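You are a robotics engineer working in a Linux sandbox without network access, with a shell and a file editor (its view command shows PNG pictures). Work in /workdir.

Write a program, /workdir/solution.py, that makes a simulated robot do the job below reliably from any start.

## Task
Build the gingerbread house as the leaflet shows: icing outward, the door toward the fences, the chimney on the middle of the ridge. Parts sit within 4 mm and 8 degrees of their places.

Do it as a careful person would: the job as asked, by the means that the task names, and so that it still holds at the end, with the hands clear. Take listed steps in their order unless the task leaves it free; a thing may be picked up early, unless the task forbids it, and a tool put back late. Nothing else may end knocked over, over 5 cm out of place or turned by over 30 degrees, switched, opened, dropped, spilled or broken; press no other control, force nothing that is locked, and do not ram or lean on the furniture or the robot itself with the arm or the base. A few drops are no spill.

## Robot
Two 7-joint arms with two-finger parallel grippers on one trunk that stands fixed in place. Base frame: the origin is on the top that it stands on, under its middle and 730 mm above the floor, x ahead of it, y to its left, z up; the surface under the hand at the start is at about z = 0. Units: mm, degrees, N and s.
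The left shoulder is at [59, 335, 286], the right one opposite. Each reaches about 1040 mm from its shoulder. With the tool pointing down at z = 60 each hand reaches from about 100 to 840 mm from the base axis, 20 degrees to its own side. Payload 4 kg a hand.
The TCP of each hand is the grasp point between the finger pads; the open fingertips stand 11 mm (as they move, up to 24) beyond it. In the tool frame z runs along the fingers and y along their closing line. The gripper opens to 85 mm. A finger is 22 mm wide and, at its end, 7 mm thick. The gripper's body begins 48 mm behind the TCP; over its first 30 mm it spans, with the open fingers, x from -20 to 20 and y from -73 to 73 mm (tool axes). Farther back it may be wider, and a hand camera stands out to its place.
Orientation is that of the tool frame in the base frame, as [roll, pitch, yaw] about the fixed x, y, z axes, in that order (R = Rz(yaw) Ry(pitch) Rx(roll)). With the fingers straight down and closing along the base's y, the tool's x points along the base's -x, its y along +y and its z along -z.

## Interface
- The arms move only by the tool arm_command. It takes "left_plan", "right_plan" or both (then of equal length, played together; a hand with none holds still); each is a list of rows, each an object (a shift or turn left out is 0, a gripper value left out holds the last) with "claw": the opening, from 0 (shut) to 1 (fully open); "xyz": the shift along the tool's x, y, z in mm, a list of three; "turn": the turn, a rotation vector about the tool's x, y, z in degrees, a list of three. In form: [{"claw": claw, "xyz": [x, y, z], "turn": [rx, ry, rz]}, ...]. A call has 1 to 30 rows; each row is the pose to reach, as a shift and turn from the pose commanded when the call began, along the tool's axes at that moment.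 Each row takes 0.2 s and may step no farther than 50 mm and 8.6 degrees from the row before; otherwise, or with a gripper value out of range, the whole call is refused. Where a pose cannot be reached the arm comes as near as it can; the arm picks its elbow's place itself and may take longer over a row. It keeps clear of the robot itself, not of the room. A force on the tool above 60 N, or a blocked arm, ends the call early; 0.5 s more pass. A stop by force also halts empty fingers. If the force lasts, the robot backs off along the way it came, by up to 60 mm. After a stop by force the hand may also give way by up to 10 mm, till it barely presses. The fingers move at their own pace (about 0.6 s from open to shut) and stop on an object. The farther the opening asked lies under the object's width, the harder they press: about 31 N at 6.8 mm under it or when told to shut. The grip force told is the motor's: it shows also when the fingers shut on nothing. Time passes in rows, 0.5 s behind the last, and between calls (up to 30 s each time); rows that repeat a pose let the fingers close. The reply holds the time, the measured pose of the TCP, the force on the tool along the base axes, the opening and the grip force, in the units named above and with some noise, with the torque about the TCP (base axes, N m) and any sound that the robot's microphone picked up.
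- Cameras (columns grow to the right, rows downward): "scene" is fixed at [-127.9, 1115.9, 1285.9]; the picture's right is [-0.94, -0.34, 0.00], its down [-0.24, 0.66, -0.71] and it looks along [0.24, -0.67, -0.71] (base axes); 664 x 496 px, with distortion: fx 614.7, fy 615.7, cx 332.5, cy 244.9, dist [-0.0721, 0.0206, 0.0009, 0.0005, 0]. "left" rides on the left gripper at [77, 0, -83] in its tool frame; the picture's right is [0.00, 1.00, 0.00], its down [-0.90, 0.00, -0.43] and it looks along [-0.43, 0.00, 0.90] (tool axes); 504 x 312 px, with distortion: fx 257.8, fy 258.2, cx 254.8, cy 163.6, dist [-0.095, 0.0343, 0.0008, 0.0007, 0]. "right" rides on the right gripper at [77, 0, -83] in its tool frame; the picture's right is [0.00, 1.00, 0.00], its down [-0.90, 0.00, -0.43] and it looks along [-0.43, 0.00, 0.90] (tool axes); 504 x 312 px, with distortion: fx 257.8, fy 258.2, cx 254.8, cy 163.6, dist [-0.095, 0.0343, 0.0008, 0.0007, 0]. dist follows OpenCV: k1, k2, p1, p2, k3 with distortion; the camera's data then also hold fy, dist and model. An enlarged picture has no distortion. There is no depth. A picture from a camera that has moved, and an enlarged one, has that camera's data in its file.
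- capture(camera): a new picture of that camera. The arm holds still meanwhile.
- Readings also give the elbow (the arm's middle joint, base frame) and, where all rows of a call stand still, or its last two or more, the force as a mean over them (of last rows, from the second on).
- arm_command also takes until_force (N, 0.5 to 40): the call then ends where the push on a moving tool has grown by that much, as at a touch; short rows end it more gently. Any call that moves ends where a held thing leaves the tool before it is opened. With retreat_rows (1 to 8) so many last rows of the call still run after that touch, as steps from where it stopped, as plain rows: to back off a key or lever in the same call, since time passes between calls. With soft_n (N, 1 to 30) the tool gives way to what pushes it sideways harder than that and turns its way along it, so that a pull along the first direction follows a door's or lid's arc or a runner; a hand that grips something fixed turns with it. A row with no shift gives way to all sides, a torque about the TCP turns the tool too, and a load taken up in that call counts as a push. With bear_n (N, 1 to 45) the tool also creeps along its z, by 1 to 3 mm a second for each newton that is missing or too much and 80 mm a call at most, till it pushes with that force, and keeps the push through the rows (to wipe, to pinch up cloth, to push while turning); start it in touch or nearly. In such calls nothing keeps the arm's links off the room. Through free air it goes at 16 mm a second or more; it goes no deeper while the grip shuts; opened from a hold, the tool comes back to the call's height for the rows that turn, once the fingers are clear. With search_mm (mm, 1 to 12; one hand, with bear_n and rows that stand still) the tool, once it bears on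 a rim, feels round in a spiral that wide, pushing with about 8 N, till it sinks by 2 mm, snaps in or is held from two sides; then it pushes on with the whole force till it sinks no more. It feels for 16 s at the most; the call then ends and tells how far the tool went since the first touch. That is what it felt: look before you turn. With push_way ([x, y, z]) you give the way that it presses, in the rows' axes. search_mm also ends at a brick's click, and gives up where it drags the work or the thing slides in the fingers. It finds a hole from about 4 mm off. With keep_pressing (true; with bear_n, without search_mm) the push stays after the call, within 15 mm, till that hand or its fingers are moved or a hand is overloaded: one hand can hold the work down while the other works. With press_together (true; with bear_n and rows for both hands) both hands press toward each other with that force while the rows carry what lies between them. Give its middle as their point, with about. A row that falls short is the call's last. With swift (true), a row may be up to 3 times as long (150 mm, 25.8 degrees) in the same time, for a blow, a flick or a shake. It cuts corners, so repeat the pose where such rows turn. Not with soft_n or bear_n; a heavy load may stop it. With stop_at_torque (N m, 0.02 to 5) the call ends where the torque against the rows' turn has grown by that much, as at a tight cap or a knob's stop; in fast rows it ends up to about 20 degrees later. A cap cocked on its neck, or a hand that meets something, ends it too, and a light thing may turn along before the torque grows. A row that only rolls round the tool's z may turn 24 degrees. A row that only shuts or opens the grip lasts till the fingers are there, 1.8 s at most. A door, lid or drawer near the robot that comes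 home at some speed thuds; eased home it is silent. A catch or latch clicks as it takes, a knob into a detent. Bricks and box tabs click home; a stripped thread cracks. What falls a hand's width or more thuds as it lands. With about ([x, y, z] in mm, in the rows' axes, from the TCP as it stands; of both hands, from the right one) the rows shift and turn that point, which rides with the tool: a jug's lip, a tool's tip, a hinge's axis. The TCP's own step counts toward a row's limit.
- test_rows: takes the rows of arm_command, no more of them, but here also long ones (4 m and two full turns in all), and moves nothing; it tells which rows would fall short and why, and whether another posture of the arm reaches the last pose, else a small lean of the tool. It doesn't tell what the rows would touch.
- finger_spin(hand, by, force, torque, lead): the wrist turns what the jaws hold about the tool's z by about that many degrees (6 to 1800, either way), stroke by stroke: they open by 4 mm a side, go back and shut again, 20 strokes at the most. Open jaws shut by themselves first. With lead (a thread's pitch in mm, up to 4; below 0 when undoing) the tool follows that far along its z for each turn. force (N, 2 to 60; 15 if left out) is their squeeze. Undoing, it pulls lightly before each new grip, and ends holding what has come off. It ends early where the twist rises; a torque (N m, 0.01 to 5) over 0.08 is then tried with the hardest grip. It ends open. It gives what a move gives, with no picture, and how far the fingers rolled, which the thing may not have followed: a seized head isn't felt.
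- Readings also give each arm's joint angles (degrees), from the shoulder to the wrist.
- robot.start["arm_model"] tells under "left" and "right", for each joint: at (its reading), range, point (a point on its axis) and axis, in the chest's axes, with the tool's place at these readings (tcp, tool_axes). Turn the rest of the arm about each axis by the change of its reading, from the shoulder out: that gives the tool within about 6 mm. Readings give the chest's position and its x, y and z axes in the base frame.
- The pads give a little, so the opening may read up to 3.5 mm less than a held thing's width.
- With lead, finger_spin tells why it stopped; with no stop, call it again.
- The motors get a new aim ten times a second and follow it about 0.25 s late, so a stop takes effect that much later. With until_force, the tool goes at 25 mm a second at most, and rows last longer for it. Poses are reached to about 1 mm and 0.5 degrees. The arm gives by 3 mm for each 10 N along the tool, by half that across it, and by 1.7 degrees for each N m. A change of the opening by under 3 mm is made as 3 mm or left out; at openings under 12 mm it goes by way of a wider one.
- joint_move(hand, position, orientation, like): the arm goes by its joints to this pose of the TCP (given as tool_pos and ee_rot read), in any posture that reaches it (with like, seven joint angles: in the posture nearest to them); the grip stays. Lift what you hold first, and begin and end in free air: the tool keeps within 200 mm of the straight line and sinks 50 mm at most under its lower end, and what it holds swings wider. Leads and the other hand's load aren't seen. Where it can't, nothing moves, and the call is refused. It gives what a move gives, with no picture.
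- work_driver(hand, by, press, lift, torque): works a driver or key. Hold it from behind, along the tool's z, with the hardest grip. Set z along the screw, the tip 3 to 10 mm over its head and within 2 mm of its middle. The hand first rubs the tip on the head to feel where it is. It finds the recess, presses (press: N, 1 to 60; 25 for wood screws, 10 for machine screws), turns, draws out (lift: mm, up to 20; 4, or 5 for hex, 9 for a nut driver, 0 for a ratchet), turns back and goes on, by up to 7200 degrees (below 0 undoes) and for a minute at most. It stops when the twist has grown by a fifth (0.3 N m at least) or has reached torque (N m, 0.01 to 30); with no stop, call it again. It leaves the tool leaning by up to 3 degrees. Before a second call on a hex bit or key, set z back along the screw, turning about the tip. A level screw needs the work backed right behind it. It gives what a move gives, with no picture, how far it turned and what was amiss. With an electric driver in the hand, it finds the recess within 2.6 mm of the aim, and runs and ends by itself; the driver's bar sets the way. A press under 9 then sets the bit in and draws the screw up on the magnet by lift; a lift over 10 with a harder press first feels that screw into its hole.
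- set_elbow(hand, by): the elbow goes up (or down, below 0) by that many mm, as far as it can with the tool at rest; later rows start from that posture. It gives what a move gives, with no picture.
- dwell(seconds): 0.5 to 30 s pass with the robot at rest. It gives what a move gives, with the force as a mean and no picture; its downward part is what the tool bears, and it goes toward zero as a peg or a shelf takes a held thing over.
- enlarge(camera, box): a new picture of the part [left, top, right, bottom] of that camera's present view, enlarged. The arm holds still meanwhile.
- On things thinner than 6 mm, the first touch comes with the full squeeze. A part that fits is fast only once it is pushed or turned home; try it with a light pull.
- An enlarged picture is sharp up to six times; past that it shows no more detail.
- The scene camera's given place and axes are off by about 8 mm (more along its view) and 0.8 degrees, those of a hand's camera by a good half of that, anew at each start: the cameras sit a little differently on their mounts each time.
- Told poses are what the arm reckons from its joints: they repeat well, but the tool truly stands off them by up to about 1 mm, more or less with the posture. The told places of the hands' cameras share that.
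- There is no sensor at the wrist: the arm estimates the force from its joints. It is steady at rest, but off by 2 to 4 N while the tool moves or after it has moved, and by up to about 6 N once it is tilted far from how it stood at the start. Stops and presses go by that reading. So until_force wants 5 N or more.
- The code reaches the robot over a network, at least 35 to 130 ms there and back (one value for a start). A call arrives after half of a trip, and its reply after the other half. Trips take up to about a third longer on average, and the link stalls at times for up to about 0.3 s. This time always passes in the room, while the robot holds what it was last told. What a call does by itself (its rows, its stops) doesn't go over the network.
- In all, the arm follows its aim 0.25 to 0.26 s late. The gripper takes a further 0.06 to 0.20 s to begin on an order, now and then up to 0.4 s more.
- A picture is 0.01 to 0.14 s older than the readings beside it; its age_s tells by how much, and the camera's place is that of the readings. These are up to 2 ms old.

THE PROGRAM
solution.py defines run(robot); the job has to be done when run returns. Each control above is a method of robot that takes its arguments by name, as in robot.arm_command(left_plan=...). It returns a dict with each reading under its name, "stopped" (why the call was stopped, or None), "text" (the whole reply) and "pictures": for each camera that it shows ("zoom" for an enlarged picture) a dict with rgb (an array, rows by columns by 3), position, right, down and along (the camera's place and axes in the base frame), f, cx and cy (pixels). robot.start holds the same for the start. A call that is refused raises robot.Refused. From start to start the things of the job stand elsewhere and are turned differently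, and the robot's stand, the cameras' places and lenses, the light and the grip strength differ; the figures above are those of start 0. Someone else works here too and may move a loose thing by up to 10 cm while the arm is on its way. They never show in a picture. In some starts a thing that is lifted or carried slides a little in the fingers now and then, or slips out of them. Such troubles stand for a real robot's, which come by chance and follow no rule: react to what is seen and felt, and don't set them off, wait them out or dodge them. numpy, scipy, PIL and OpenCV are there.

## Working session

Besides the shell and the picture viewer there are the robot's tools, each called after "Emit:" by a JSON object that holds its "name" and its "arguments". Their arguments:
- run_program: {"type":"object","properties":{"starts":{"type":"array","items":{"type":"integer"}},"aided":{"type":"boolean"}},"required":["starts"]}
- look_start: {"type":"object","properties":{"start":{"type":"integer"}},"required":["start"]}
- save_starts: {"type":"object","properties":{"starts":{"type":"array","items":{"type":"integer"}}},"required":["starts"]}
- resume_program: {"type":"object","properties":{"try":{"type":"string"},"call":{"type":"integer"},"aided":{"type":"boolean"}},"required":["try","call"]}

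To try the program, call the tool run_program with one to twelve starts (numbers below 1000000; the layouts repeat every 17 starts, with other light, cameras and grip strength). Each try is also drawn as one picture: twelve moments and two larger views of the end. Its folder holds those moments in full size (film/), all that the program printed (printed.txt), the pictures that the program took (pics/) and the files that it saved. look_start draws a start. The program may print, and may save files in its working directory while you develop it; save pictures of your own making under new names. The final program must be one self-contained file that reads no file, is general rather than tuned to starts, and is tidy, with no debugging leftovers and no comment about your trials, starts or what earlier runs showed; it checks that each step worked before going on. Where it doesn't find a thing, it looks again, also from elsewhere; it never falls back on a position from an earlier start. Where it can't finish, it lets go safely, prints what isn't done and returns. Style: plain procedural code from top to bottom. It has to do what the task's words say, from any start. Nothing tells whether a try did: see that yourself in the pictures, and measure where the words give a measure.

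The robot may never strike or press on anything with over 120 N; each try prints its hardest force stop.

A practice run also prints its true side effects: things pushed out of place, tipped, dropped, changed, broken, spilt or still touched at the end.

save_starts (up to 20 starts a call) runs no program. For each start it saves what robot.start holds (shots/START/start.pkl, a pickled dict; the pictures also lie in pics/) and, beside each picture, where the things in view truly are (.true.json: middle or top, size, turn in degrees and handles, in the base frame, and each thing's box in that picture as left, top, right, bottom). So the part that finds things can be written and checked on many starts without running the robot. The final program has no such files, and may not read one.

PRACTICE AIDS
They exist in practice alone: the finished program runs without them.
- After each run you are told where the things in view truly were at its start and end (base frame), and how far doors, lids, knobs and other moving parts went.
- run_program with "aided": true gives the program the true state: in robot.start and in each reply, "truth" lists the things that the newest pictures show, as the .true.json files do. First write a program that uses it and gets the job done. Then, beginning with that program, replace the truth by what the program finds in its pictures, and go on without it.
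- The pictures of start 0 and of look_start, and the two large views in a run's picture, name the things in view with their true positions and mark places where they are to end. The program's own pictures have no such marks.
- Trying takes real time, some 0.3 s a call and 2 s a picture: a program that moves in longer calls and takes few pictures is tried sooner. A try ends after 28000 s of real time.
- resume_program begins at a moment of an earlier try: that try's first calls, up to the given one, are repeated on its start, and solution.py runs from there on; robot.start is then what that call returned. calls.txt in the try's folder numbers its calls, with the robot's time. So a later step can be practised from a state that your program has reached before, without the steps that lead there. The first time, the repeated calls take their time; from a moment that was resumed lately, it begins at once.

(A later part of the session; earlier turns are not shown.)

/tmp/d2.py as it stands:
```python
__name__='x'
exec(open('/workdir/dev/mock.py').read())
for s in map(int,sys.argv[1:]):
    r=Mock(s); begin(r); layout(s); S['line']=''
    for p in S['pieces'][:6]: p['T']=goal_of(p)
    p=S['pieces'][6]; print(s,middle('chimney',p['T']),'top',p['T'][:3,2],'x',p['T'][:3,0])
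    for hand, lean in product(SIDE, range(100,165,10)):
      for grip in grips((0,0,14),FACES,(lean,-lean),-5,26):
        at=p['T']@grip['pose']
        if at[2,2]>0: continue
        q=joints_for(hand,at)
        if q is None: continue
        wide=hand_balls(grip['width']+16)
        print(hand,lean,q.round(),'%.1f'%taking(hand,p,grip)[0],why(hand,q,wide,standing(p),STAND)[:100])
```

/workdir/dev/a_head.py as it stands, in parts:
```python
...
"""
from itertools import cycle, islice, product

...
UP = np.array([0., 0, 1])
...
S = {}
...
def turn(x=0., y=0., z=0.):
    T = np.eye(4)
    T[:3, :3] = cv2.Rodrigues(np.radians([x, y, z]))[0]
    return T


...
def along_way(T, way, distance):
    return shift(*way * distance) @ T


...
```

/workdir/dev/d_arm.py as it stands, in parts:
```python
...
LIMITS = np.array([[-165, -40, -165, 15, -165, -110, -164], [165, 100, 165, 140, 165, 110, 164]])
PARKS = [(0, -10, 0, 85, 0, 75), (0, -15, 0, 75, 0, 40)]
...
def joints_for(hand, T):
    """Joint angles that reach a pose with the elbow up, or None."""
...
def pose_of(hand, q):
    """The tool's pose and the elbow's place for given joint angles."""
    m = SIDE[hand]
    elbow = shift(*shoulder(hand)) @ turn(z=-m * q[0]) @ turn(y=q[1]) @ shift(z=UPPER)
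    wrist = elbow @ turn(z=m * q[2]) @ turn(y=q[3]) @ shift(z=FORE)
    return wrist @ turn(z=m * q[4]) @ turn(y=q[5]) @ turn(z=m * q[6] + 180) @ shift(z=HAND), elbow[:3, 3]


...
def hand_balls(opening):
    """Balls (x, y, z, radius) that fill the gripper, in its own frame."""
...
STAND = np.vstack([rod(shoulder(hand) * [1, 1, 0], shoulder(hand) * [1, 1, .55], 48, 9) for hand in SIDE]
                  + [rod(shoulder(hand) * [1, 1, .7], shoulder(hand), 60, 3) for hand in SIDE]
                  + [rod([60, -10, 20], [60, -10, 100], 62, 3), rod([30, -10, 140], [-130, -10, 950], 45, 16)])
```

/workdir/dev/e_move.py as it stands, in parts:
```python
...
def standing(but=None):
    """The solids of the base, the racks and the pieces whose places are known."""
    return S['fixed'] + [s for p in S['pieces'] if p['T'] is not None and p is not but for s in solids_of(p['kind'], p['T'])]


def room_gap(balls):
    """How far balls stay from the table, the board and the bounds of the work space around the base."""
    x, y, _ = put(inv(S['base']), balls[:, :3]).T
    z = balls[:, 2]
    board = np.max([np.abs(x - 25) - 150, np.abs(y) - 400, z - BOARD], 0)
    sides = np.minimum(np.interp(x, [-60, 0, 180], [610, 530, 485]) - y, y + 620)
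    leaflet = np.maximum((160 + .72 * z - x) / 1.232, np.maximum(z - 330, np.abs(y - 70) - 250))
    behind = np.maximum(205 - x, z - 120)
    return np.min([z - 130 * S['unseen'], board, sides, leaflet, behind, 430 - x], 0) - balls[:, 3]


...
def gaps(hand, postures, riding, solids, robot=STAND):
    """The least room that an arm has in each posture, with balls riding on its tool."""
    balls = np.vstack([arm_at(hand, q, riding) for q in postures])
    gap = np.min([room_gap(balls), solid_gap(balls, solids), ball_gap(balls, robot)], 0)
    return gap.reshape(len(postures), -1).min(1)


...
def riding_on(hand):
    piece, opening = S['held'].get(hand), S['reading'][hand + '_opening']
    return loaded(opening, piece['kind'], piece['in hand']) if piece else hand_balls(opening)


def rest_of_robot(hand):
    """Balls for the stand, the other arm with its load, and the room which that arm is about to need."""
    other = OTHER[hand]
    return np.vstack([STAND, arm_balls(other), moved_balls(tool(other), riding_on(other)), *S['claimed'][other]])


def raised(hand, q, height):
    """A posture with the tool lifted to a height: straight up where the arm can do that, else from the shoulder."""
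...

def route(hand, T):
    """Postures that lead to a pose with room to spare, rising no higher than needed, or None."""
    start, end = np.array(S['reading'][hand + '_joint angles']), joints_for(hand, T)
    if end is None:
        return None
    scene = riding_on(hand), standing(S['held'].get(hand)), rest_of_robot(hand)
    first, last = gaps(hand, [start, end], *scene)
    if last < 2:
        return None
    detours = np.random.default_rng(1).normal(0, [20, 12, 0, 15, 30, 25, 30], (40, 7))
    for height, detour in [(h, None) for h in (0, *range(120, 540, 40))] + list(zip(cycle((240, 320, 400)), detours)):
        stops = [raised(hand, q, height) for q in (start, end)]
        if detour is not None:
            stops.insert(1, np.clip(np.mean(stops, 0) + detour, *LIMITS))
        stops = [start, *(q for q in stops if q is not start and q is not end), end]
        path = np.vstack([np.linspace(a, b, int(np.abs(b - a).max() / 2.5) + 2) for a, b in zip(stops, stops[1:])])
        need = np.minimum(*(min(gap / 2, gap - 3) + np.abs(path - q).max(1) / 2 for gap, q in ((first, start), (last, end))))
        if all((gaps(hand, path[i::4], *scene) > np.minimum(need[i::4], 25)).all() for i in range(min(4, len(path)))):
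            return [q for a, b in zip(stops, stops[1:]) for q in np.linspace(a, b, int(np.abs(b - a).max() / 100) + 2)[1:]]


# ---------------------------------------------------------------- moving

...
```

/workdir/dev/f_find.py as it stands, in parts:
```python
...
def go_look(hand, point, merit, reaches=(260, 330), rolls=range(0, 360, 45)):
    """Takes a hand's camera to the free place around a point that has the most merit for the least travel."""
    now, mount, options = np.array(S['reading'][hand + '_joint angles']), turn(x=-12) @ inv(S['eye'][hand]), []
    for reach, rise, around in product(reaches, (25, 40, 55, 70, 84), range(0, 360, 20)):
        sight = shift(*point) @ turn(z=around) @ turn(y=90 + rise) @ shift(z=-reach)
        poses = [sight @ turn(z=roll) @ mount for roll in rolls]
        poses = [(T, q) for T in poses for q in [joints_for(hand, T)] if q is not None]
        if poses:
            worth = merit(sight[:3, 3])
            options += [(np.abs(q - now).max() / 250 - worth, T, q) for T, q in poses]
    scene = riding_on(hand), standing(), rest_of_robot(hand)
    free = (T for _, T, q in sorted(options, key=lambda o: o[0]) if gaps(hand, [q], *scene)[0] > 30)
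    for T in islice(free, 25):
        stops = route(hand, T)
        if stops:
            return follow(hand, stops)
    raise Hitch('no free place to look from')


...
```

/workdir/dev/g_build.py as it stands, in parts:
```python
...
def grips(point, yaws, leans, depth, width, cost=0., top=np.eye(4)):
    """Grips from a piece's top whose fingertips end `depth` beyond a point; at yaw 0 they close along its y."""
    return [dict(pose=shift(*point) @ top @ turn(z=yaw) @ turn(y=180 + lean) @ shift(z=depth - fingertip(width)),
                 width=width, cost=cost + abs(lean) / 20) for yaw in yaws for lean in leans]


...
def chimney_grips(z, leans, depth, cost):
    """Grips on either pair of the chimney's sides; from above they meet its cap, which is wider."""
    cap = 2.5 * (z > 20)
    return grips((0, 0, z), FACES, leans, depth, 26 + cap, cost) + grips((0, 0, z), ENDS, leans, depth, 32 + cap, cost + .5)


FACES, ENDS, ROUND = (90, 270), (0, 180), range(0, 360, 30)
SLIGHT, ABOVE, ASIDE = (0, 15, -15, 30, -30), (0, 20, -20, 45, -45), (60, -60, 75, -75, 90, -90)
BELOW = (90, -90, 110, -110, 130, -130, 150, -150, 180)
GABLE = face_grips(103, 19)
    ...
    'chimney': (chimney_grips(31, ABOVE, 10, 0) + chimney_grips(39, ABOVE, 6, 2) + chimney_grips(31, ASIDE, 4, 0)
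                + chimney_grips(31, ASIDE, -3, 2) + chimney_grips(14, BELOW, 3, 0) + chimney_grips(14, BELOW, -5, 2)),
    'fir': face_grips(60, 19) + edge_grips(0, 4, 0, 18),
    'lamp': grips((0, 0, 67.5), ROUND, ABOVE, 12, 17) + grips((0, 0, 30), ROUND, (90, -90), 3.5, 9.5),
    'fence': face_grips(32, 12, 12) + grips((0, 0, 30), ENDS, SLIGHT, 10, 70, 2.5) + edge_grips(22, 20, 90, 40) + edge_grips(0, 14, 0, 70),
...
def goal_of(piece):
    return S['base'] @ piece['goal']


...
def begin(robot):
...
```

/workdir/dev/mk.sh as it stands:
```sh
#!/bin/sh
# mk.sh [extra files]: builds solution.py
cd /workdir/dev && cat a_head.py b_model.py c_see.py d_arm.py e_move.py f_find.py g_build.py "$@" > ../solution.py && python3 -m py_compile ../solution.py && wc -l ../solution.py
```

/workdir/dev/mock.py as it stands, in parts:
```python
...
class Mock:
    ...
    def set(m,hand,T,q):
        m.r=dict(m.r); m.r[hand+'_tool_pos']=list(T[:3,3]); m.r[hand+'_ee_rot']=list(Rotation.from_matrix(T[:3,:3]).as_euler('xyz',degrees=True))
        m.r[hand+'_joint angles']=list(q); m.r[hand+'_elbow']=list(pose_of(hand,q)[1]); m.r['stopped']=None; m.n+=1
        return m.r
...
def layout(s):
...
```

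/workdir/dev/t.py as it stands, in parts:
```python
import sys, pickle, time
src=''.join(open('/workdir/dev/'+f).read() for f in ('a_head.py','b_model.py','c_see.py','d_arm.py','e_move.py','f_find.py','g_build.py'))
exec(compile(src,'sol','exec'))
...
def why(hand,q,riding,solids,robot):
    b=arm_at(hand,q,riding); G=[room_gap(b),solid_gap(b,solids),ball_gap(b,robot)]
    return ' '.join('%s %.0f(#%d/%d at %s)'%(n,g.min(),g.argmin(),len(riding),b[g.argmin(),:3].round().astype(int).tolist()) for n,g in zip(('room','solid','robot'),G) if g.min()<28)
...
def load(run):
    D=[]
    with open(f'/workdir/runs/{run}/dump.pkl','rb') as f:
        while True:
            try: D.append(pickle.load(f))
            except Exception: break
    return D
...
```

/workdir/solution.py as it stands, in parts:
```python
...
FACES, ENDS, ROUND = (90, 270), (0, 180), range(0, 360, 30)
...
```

View /tmp/m.png

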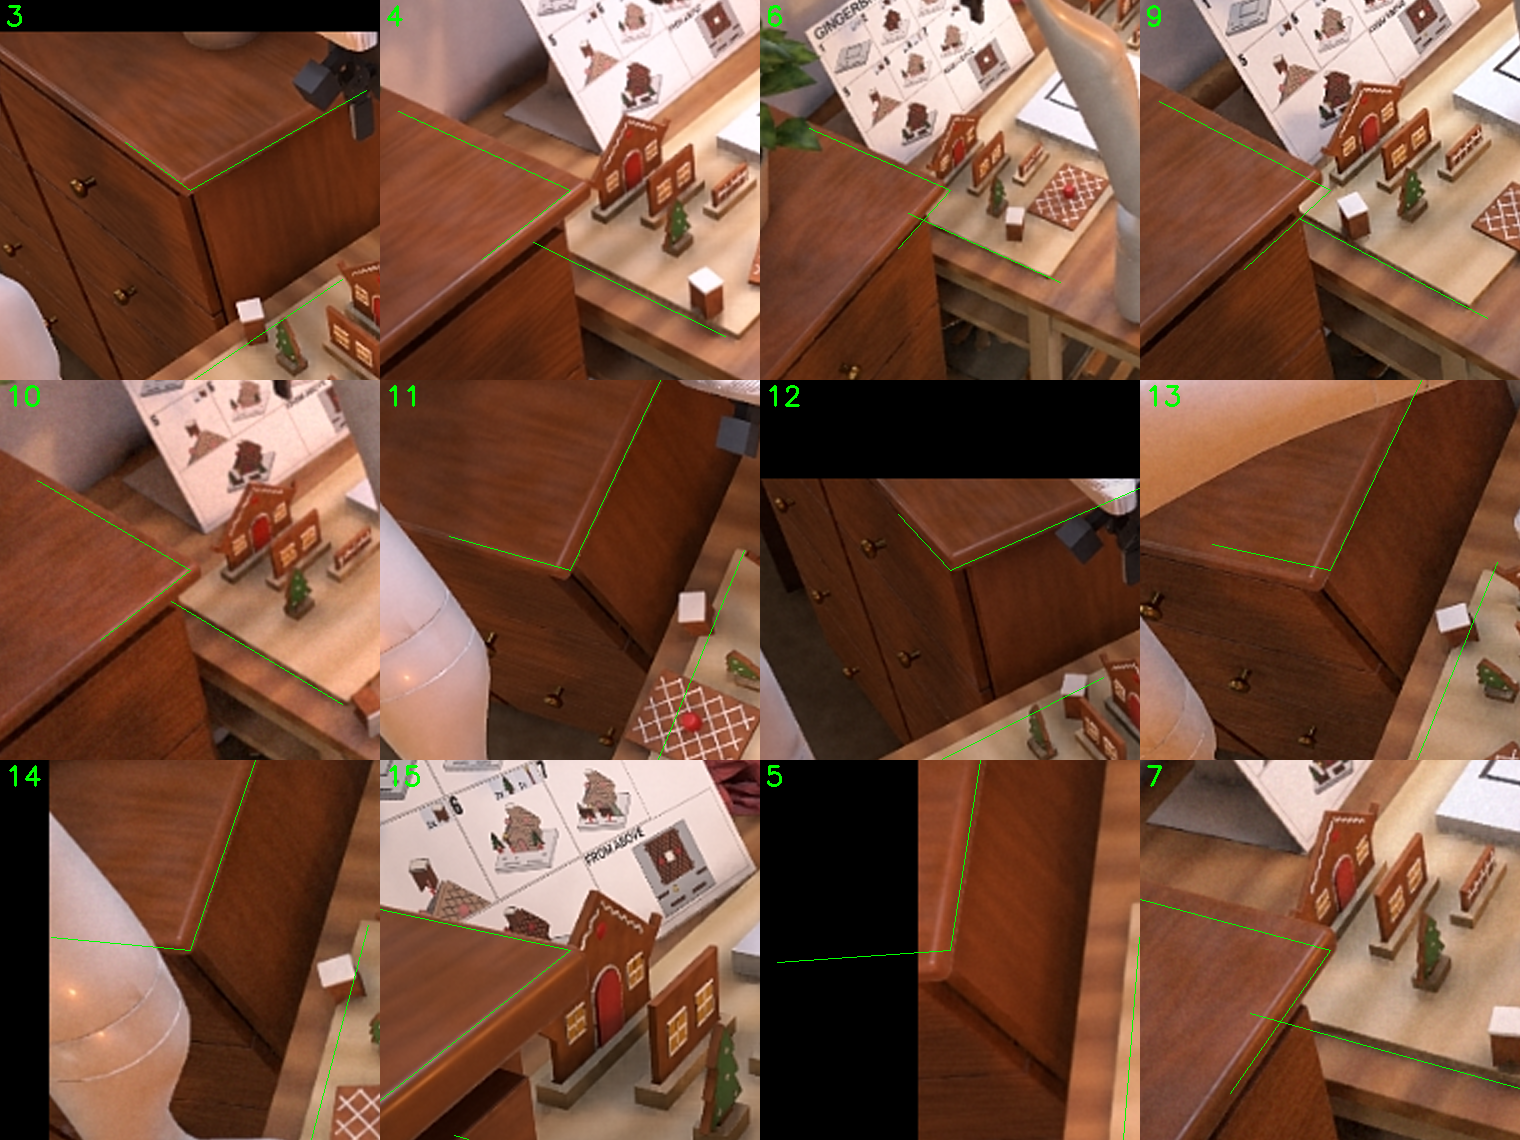

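```bash
cd /workdir && python3 - <<'EOF'
import cv2,numpy as np,pickle
base={5:(282,-30),11:(282,20),14:(282,20),16:(332,20)}
g=np.stack(np.meshgrid(np.arange(-100,520,10),np.arange(400,950,10),np.arange(300,700,10),indexing='ij'),-1).reshape(-1,3).astype(float)
ok=np.ones(len(g),bool); seen=np.zeros(len(g),int)
for s in range(17):
    p=pickle.load(open(f'shots/{s}/start.pkl','rb'))['pictures']['scene']; im=cv2.GaussianBlur(p['rgb'],(0,0),1).astype(float)
    m=((im[...,1]>im[...,0]*.97)&(im[...,1]>im[...,2]*1.15)).astype(np.uint8); m=cv2.dilate(m,np.ones((13,13),np.uint8))
    K=np.array([[p['f'],0,p['cx']],[0,p.get('fy',p['f']),p['cy']],[0,0,1]]); R=np.array([p['right'],p['down'],p['along']])
    c=(g+[*base.get(s,(332,-30)),0]-p['position'])@R.T; n=c[:,:2]/np.maximum(c[:,2:],1); r2=(n*n).sum(1,keepdims=True)
    u=(n*(1+p['dist'][0]*r2+p['dist'][1]*r2*r2))*[K[0,0],K[1,1]]+K[:2,2]; ins=(c[:,2]>50)&(r2[:,0]<1)&(u>0).all(1)&(u<[663,495]).all(1)
    hit=np.zeros(len(g),bool); hit[ins]=m[u[ins,1].astype(int),u[ins,0].astype(int)]>0
    if hit.sum()>300: ok&=~ins|hit; seen+=hit; print(s,end=' ')
P=g[ok&(seen>=3)]; print(len(P))
for x in range(0,480,40):
    q=P[(P[:,0]>=x)&(P[:,0]<x+40)]
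    if len(q): print(x,'ymin',q[:,1].min(),'z there',q[q[:,1]<q[:,1].min()+30,2].min(),q[q[:,1]<q[:,1].min()+30,2].max(),'zmax',q[:,2].max())
EOF
```

```text
0 1 2 4 6 7 9 10 9526
0 ymin 670.0 z there 480.0 610.0 zmax 670.0
40 ymin 630.0 z there 530.0 580.0 zmax 650.0
80 ymin 590.0 z there 500.0 540.0 zmax 630.0
120 ymin 550.0 z there 480.0 500.0 zmax 600.0
160 ymin 530.0 z there 440.0 480.0 zmax 580.0
200 ymin 500.0 z there 410.0 450.0 zmax 560.0
240 ymin 470.0 z there 380.0 420.0 zmax 540.0
280 ymin 450.0 z there 350.0 400.0 zmax 510.0
320 ymin 430.0 z there 320.0 370.0 zmax 490.0
360 ymin 410.0 z there 300.0 350.0 zmax 470.0
400 ymin 400.0 z there 300.0 330.0 zmax 450.0
440 ymin 400.0 z there 300.0 330.0 zmax 430.0
```

```bash
cd /workdir/dev && python3 - <<'EOF'
s=open('g_build.py').read()
s=s.replace("BELOW = (90, -90, 110, -110, 130, -130, 150, -150, 180)","BELOW = (*range(90, 160, 10), 180, *range(-150, -80, 10))")
open('g_build.py','w').write(s)
s=open('e_move.py').read()
s=s.replace("""    sides = np.minimum(np.interp(x, [-60, 0, 180], [610, 530, 485]) - y, y + 620)
""","""    sides = np.minimum(np.interp(x, [0, 80, 160, 260], [660, 590, 520, 480]) - y, y + 620)
    dresser = np.max([12 - x, 458 - y, z - 212], 0)
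""").replace("board, sides, leaflet","board, sides, dresser, leaflet")
open('e_move.py','w').write(s)
EOF
(timeout 560 python3 mock.py 0 5 1 2 3 4 6 7 8 > /tmp/m1.txt 2>&1 &) ; timeout 560 python3 mock.py 10 16 9 11 12 13 14 15 > /tmp/m2.txt 2>&1; sleep 30; cat /tmp/m1.txt /tmp/m2.txt | sed 's/.*left roof/ left roof/; s/left fir.*//' | cut -c1-250
```

```text
== 0 sim 78+588 s, 241 moves, cpu 23 s []
 left roof r w21 lean0 yaw-165 room10/19; right roof r w21 lean20 yaw-8 room11/27; chimney r w26 lean100 yaw-8 room9 HANDOVER at [383. -86. 200.] w34 lean0/31; 
chimney: there is no room to take it
chimney: there is no room to take it
chimney: there is no room to take it
chimney: there is no room to take it
chimney: there is no room to take it
chimney: there is no room to take it
Traceback (most recent call last):
  File "/workdir/dev/mock.py", line 81, in <module>
    for p in S['pieces']: fit_in(p)
                          ~~~~~~^^^
  File "sol", line 1534, in fit_in
Hitch: giving up at the chimney
== 10 sim 79+556 s, 230 moves, cpu 16 s []
 left roof r w21 lean0 yaw117 room8/19; right roof r w21 lean20 yaw38 room9/20; chimney l w28 lean60 yaw-20 room9/15; 
== 16 sim 78+564 s, 229 moves, cpu 27 s []
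 left roof l w21 lean20 yaw-50 room11/21; right roof l w21 lean0 yaw-12 room9/27; chimney l w26 lean120 yaw-25 room8 HANDOVER at [240.  55. 182.] w34 lean0/21; 
== 9 sim 78+567 s, 228 moves, cpu 13 s []
 left roof r w21 lean0 yaw150 room10/19; right roof r w21 lean20 yaw-60 room11/25; chimney l w28 lean0 yaw156 room12/15; 
== 11 sim 80+583 s, 234 moves, cpu 13 s []
 left roof l w21 lean20 yaw23 room11/27; right roof l w21 lean0 yaw180 room10/27; chimney l w34 lean20 yaw-70 room19/19; 
== 12 sim 79+545 s, 229 moves, cpu 14 s []
 left roof r w21 lean0 yaw134 room10/19; right roof r w21 lean20 yaw32 room11/25; chimney l w28 lean0 yaw48 room13/15; 
== 13 sim 76+541 s, 227 moves, cpu 13 s []
 left roof r w21 lean0 yaw112 room10/19; right roof r w21 lean20 yaw30 room11/25; chimney l w28 lean0 yaw-58 room11/15; 
== 14 sim 78+578 s, 229 moves, cpu 13 s []
 left roof l w21 lean20 yaw8 room11/27; right roof l w21 lean0 yaw-74 room10/27; chimney l w28 lean0 yaw-64 room9/15; 
== 15 sim 79+545 s, 226 moves, cpu 14 s []
 left roof r w21 lean0 yaw159 room10/19; right roof r w21 lean20 yaw-60 room11/25; chimney r w28 lean0 yaw103 room22/15; 
```

```bash
cd /workdir/dev && python3 /tmp/d2.py 5 | cut -c1-200 | head -4; cat > /tmp/d3.py <<'EOF'
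__name__='x'
exec(open('/workdir/dev/mock.py').read())
r=Mock(5); begin(r); layout(5)
for p in S['pieces'][:6]: p['T']=goal_of(p)
p=S['pieces'][6]; hand='left'
for grip in grips((0,0,14),FACES,(140,-140),-5,26):
    at=p['T']@grip['pose']
    if at[2,2]>0 or joints_for(hand,at) is None: continue
    for way in (-at[:3,2],UP):
      for d in (0,24,48,72):
        q=joints_for(hand,along_way(at,way,d)); print(way,d,q is not None and (q.round(),why(hand,q,hand_balls(42),standing(p),STAND)))
EOF
python3 /tmp/d3.py | cut -c1-220
```

```text
5 [132. 284.  17.] top [-0.71 -0.71  0.  ] x [ 0.71 -0.71  0.  ]
left 140 [-29.  52.   0. 134. -18.  44.   2.] -99.0 room -46(#57/62 at [292, 444, 199]) robot 15(#27/62 at [124, 310, 29])
left 150 [-30.  60.   0. 126. -16.  54.   2.] -99.0 room -81(#58/62 at [346, 498, 186]) robot 16(#27/62 at [125, 312, 29])
left 160 [-31.  68.   0. 118. -14.  64.   2.] -99.0 room -124(#58/62 at [363, 515, 133]) robot 17(#27/62 at [126, 313, 28])
[0.54 0.54 0.64] 0 (array([-29.,  52.,   0., 134., -18.,  44.,   2.]), 'room -46(#57/62 at [292, 444, 199]) robot 15(#27/62 at [124, 310, 29])')
[0.54 0.54 0.64] 24 (array([-30.,  49.,   0., 131., -15.,  50.,  -0.]), 'room -46(#57/62 at [305, 457, 214]) robot 25(#27/62 at [137, 323, 45])')
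[0.54 0.54 0.64] 48 (array([-31.,  46.,   0., 128., -13.,  55.,  -2.]), 'room -45(#56/62 at [291, 443, 198])')
[0.54 0.54 0.64] 72 (array([-31.,  44.,   0., 125., -12.,  61.,  -3.]), 'room -47(#56/62 at [304, 456, 213])')
[0. 0. 1.] 0 (array([-29.,  52.,   0., 134., -18.,  44.,   2.]), 'room -46(#57/62 at [292, 444, 199]) robot 15(#27/62 at [124, 310, 29])')
[0. 0. 1.] 24 (array([-29.,  47.,   0., 135., -17.,  48.,   1.]), 'room -37(#57/62 at [292, 444, 223]) robot 15(#27/62 at [124, 310, 53])')
[0. 0. 1.] 48 (array([-29.,  43.,   0., 135., -16.,  52.,  -1.]), 'room -19(#56/62 at [265, 417, 215]) robot 15(#27/62 at [124, 310, 77])')
[0. 0. 1.] 72 (array([-29.,  38.,   0., 135., -15.,  57.,  -2.]), 'room -19(#56/62 at [265, 417, 239]) robot 15(#27/62 at [124, 310, 101])')
```

```bash
cd /workdir/dev && python3 - <<'EOF'
s=open('g_build.py').read()
s=s.replace("""chimney_grips(14, BELOW, -5, 2)),
""","""chimney_grips(14, BELOW, -5, 2)
                + [g for x in (90, -90) for g in grips((0, 0, 23.5), ENDS, SLIGHT + ABOVE[3:], -2, 47, 2, turn(x=x))]),
""")
open('g_build.py','w').write(s)
EOF
(timeout 560 python3 mock.py 0 5 1 2 > /tmp/m1.txt 2>&1 &) ; timeout 560 python3 mock.py 3 4 6 7 8 > /tmp/m2.txt 2>&1; sleep 20; cat /tmp/m1.txt /tmp/m2.txt | sed 's/.*left roof/ left roof/; s/left fir.*//' | cut -c1-250
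```

```text
== 0 sim 78+588 s, 241 moves, cpu 27 s []
 left roof r w21 lean0 yaw-165 room10/19; right roof r w21 lean20 yaw-8 room11/27; chimney r w26 lean100 yaw-8 room9 HANDOVER at [383. -86. 200.] w34 lean0/31; 
route left [137.  46.   0. 135.  40.  76. -18.] [ 16.  24.   0. 138. -95.  57. -21.] [142.58 143.21 191.85] [317.   -13.7  217.91]
 first  | last solid 26(#63/124 at [305, -43, 178])
   0 15/56 need 25 robot -49(#7/124 at [59, 329, 160])
   120 15/56 need 25 robot -49(#7/124 at [59, 329, 160])
   200 15/56 need 25 robot -49(#7/124 at [59, 329, 160])
   280 24/68 need 25 robot -55(#78/124 at [62, 330, 205])
   360 26/81 need 25 robot -39(#58/124 at [-16, 48, 455])
   440 no ik
   520 no ik
== 3 sim 80+564 s, 227 moves, cpu 20 s []
 left roof r w21 lean0 yaw-142 room10/19; right roof r w21 lean20 yaw10 room11/25; chimney l w28 lean0 yaw-118 room7/15; 
== 4 sim 77+539 s, 225 moves, cpu 18 s []
 left roof r w21 lean0 yaw174 room9/19; right roof r w21 lean20 yaw-15 room11/25; chimney l w28 lean20 yaw-15 room17/13; 
right roof: no free place to look from
right roof: no free place to look from
right roof: no free place to look from
right roof: no free place to look from
right roof: no free place to look from
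right roof: no free place to look from
Traceback (most recent call last):
  File "/workdir/dev/mock.py", line 81, in <module>
    for p in S['pieces']: fit_in(p)
                          ~~~~~~^^^
  File "sol", line 1535, in fit_in
Hitch: giving up at the right roof
```

```bash
cd /workdir/dev && python3 - <<'EOF'
s=open('e_move.py').read()
old=s[s.index("def route(hand, T):"):s.index("# ---------------------------------------------------------------- moving")]
new='''def route(hand, T, effort=300):
    """Postures that lead to a pose by a short, low way with room to spare, or None."""
    start, end = np.array(S['reading'][hand + '_joint angles']), joints_for(hand, T)
    if end is None:
        return None
    scene = riding_on(hand), standing(S['held'].get(hand)), rest_of_robot(hand)
    first, last = gaps(hand, [start, end], *scene)
    if last < 2:
        return None

    def clear(a, b):
        path = np.linspace(a, b, int(np.abs(b - a).max() / 2.5) + 2)
        need = np.minimum(*(min(gap / 2, gap - 3) + np.abs(path - q).max(1) / 2 for gap, q in ((first, start), (last, end))))
        return all((gaps(hand, path[i::4], *scene) > np.minimum(need[i::4], 25)).all() for i in range(min(4, len(path))))

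    if clear(start, end):
        return legs([start, end])
    lifts = np.array([raised(hand, q, height) for q in (start, end) for height in range(120, 540, 50)])
    around = np.vstack([lifts, lifts, (lifts + lifts[::-1]) / 2, np.tile([*PARKS[0], end[6]], (12, 1))])
    detours = np.clip(np.random.default_rng(1).normal(around, [20, 12, 0, 15, 30, 25, 30]), *LIMITS)
    vias = np.unique(np.vstack([lifts, detours]), axis=0)
    stops = np.vstack([start, end, vias[gaps(hand, vias, *scene) > 20]])
    toll = [0, 0] + [10 + pose_of(hand, q)[0][2, 3] / 10 for q in stops[2:]]
    length = cdist(stops, stops, 'chebyshev') + cdist(stops, stops, 'cityblock') / 10
    queue, reached = [(0., 0., [0])], set()
    while queue and effort:
        _, cost, way = heappop(queue)
        if way[-1] not in reached:
            effort -= 1
            if len(way) == 1 or clear(*stops[way[-2:]]):
                if way[-1] == 1:
                    return legs(stops[way])
                reached.add(way[-1])
                for i, more in enumerate(cost + length[way[-1]] + toll):
                    heappush(queue, (more + 1.5 * length[i, 1], more, way + [i]))


def legs(stops):
    return [q for a, b in zip(stops, stops[1:]) for q in np.linspace(a, b, int(np.abs(b - a).max() / 100) + 2)[1:]]


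'''
s=s.replace(old,new)
open('e_move.py','w').write(s)
s=open('a_head.py').read()
s=s.replace("from itertools import cycle, islice, product","from heapq import heappop, heappush\nfrom itertools import islice, product")
open('a_head.py','w').write(s)
s=open('f_find.py').read()
s=s.replace("for q in [joints_for(hand, T)] if q is not None]\n        if poses","for q in [joints_for(hand, T)] if q is not None and abs(q[0]) < 100]\n        if poses")
s=s.replace("""    for T in islice(free, 25):
        stops = route(hand, T)
""","""    for i, T in enumerate(islice(free, 16)):
        stops = route(hand, T, 300 if i % 4 == 3 else 40)
""")
open('f_find.py','w').write(s)
EOF
(timeout 560 python3 mock.py 5 0 1 2 16 > /tmp/m1.txt 2>&1 &) ; timeout 560 python3 mock.py 6 7 8 10 11 > /tmp/m2.txt 2>&1; sleep 30; cat /tmp/m1.txt /tmp/m2.txt | sed 's/.*left roof/ left roof/; s/left fir.*//' | cut -c1-250 | uniq
```

```text
== 5 sim 79+624 s, 234 moves, cpu 25 s []
 left roof r w21 lean0 yaw-171 room10/27; right roof r w21 lean20 yaw-0 room11/27; chimney r w47 lean90 yaw-45 room2 HANDOVER at [163. 142. 180.] w28 lean60/15; 
== 0 sim 78+565 s, 225 moves, cpu 25 s []
 left roof r w21 lean0 yaw-165 room10/19; right roof r w21 lean20 yaw-8 room11/27; chimney r w26 lean100 yaw-8 room9 HANDOVER at [383. -86. 200.] w34 lean0/31; 
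== 1 sim 78+529 s, 217 moves, cpu 17 s []
 left roof r w21 lean0 yaw145 room10/19; right roof r w21 lean20 yaw-5 room11/25; chimney l w28 lean0 yaw-33 room8/15; 
== 2 sim 79+547 s, 217 moves, cpu 17 s []
 left roof r w21 lean0 yaw159 room10/19; right roof r w21 lean20 yaw45 room10/21; chimney l w28 lean0 yaw149 room12/15; 
== 16 sim 78+563 s, 227 moves, cpu 20 s []
 left roof l w21 lean20 yaw-50 room11/21; right roof l w21 lean0 yaw-12 room9/27; chimney l w26 lean120 yaw-25 room8 HANDOVER at [240.  55. 182.] w34 lean0/21; 
== 6 sim 80+534 s, 213 moves, cpu 17 s []
 left roof r w21 lean0 yaw180 room10/27; right roof r w21 lean20 yaw8 room11/27; chimney l w28 lean20 yaw-66 room14/13; 
== 7 sim 78+530 s, 215 moves, cpu 16 s []
 left roof r w21 lean0 yaw-170 room10/19; right roof r w21 lean20 yaw58 room11/25; chimney l w28 lean20 yaw12 room12/13; 
== 8 sim 78+526 s, 213 moves, cpu 17 s []
 left roof r w21 lean0 yaw153 room10/19; right roof r w21 lean20 yaw-46 room11/25; chimney r w28 lean0 yaw85 room22/15; 
== 10 sim 79+532 s, 214 moves, cpu 16 s []
 left roof r w21 lean0 yaw117 room8/19; right roof r w21 lean20 yaw38 room9/20; chimney l w28 lean60 yaw-20 room9/15; 
== 11 sim 80+561 s, 219 moves, cpu 17 s []
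 left roof l w21 lean20 yaw23 room11/27; right roof l w21 lean0 yaw180 room10/27; chimney l w34 lean20 yaw-70 room19/19; 
```

```bash
cd /workdir/dev && ./mk.sh z_log.py
```

```text
1706 ../solution.py
```

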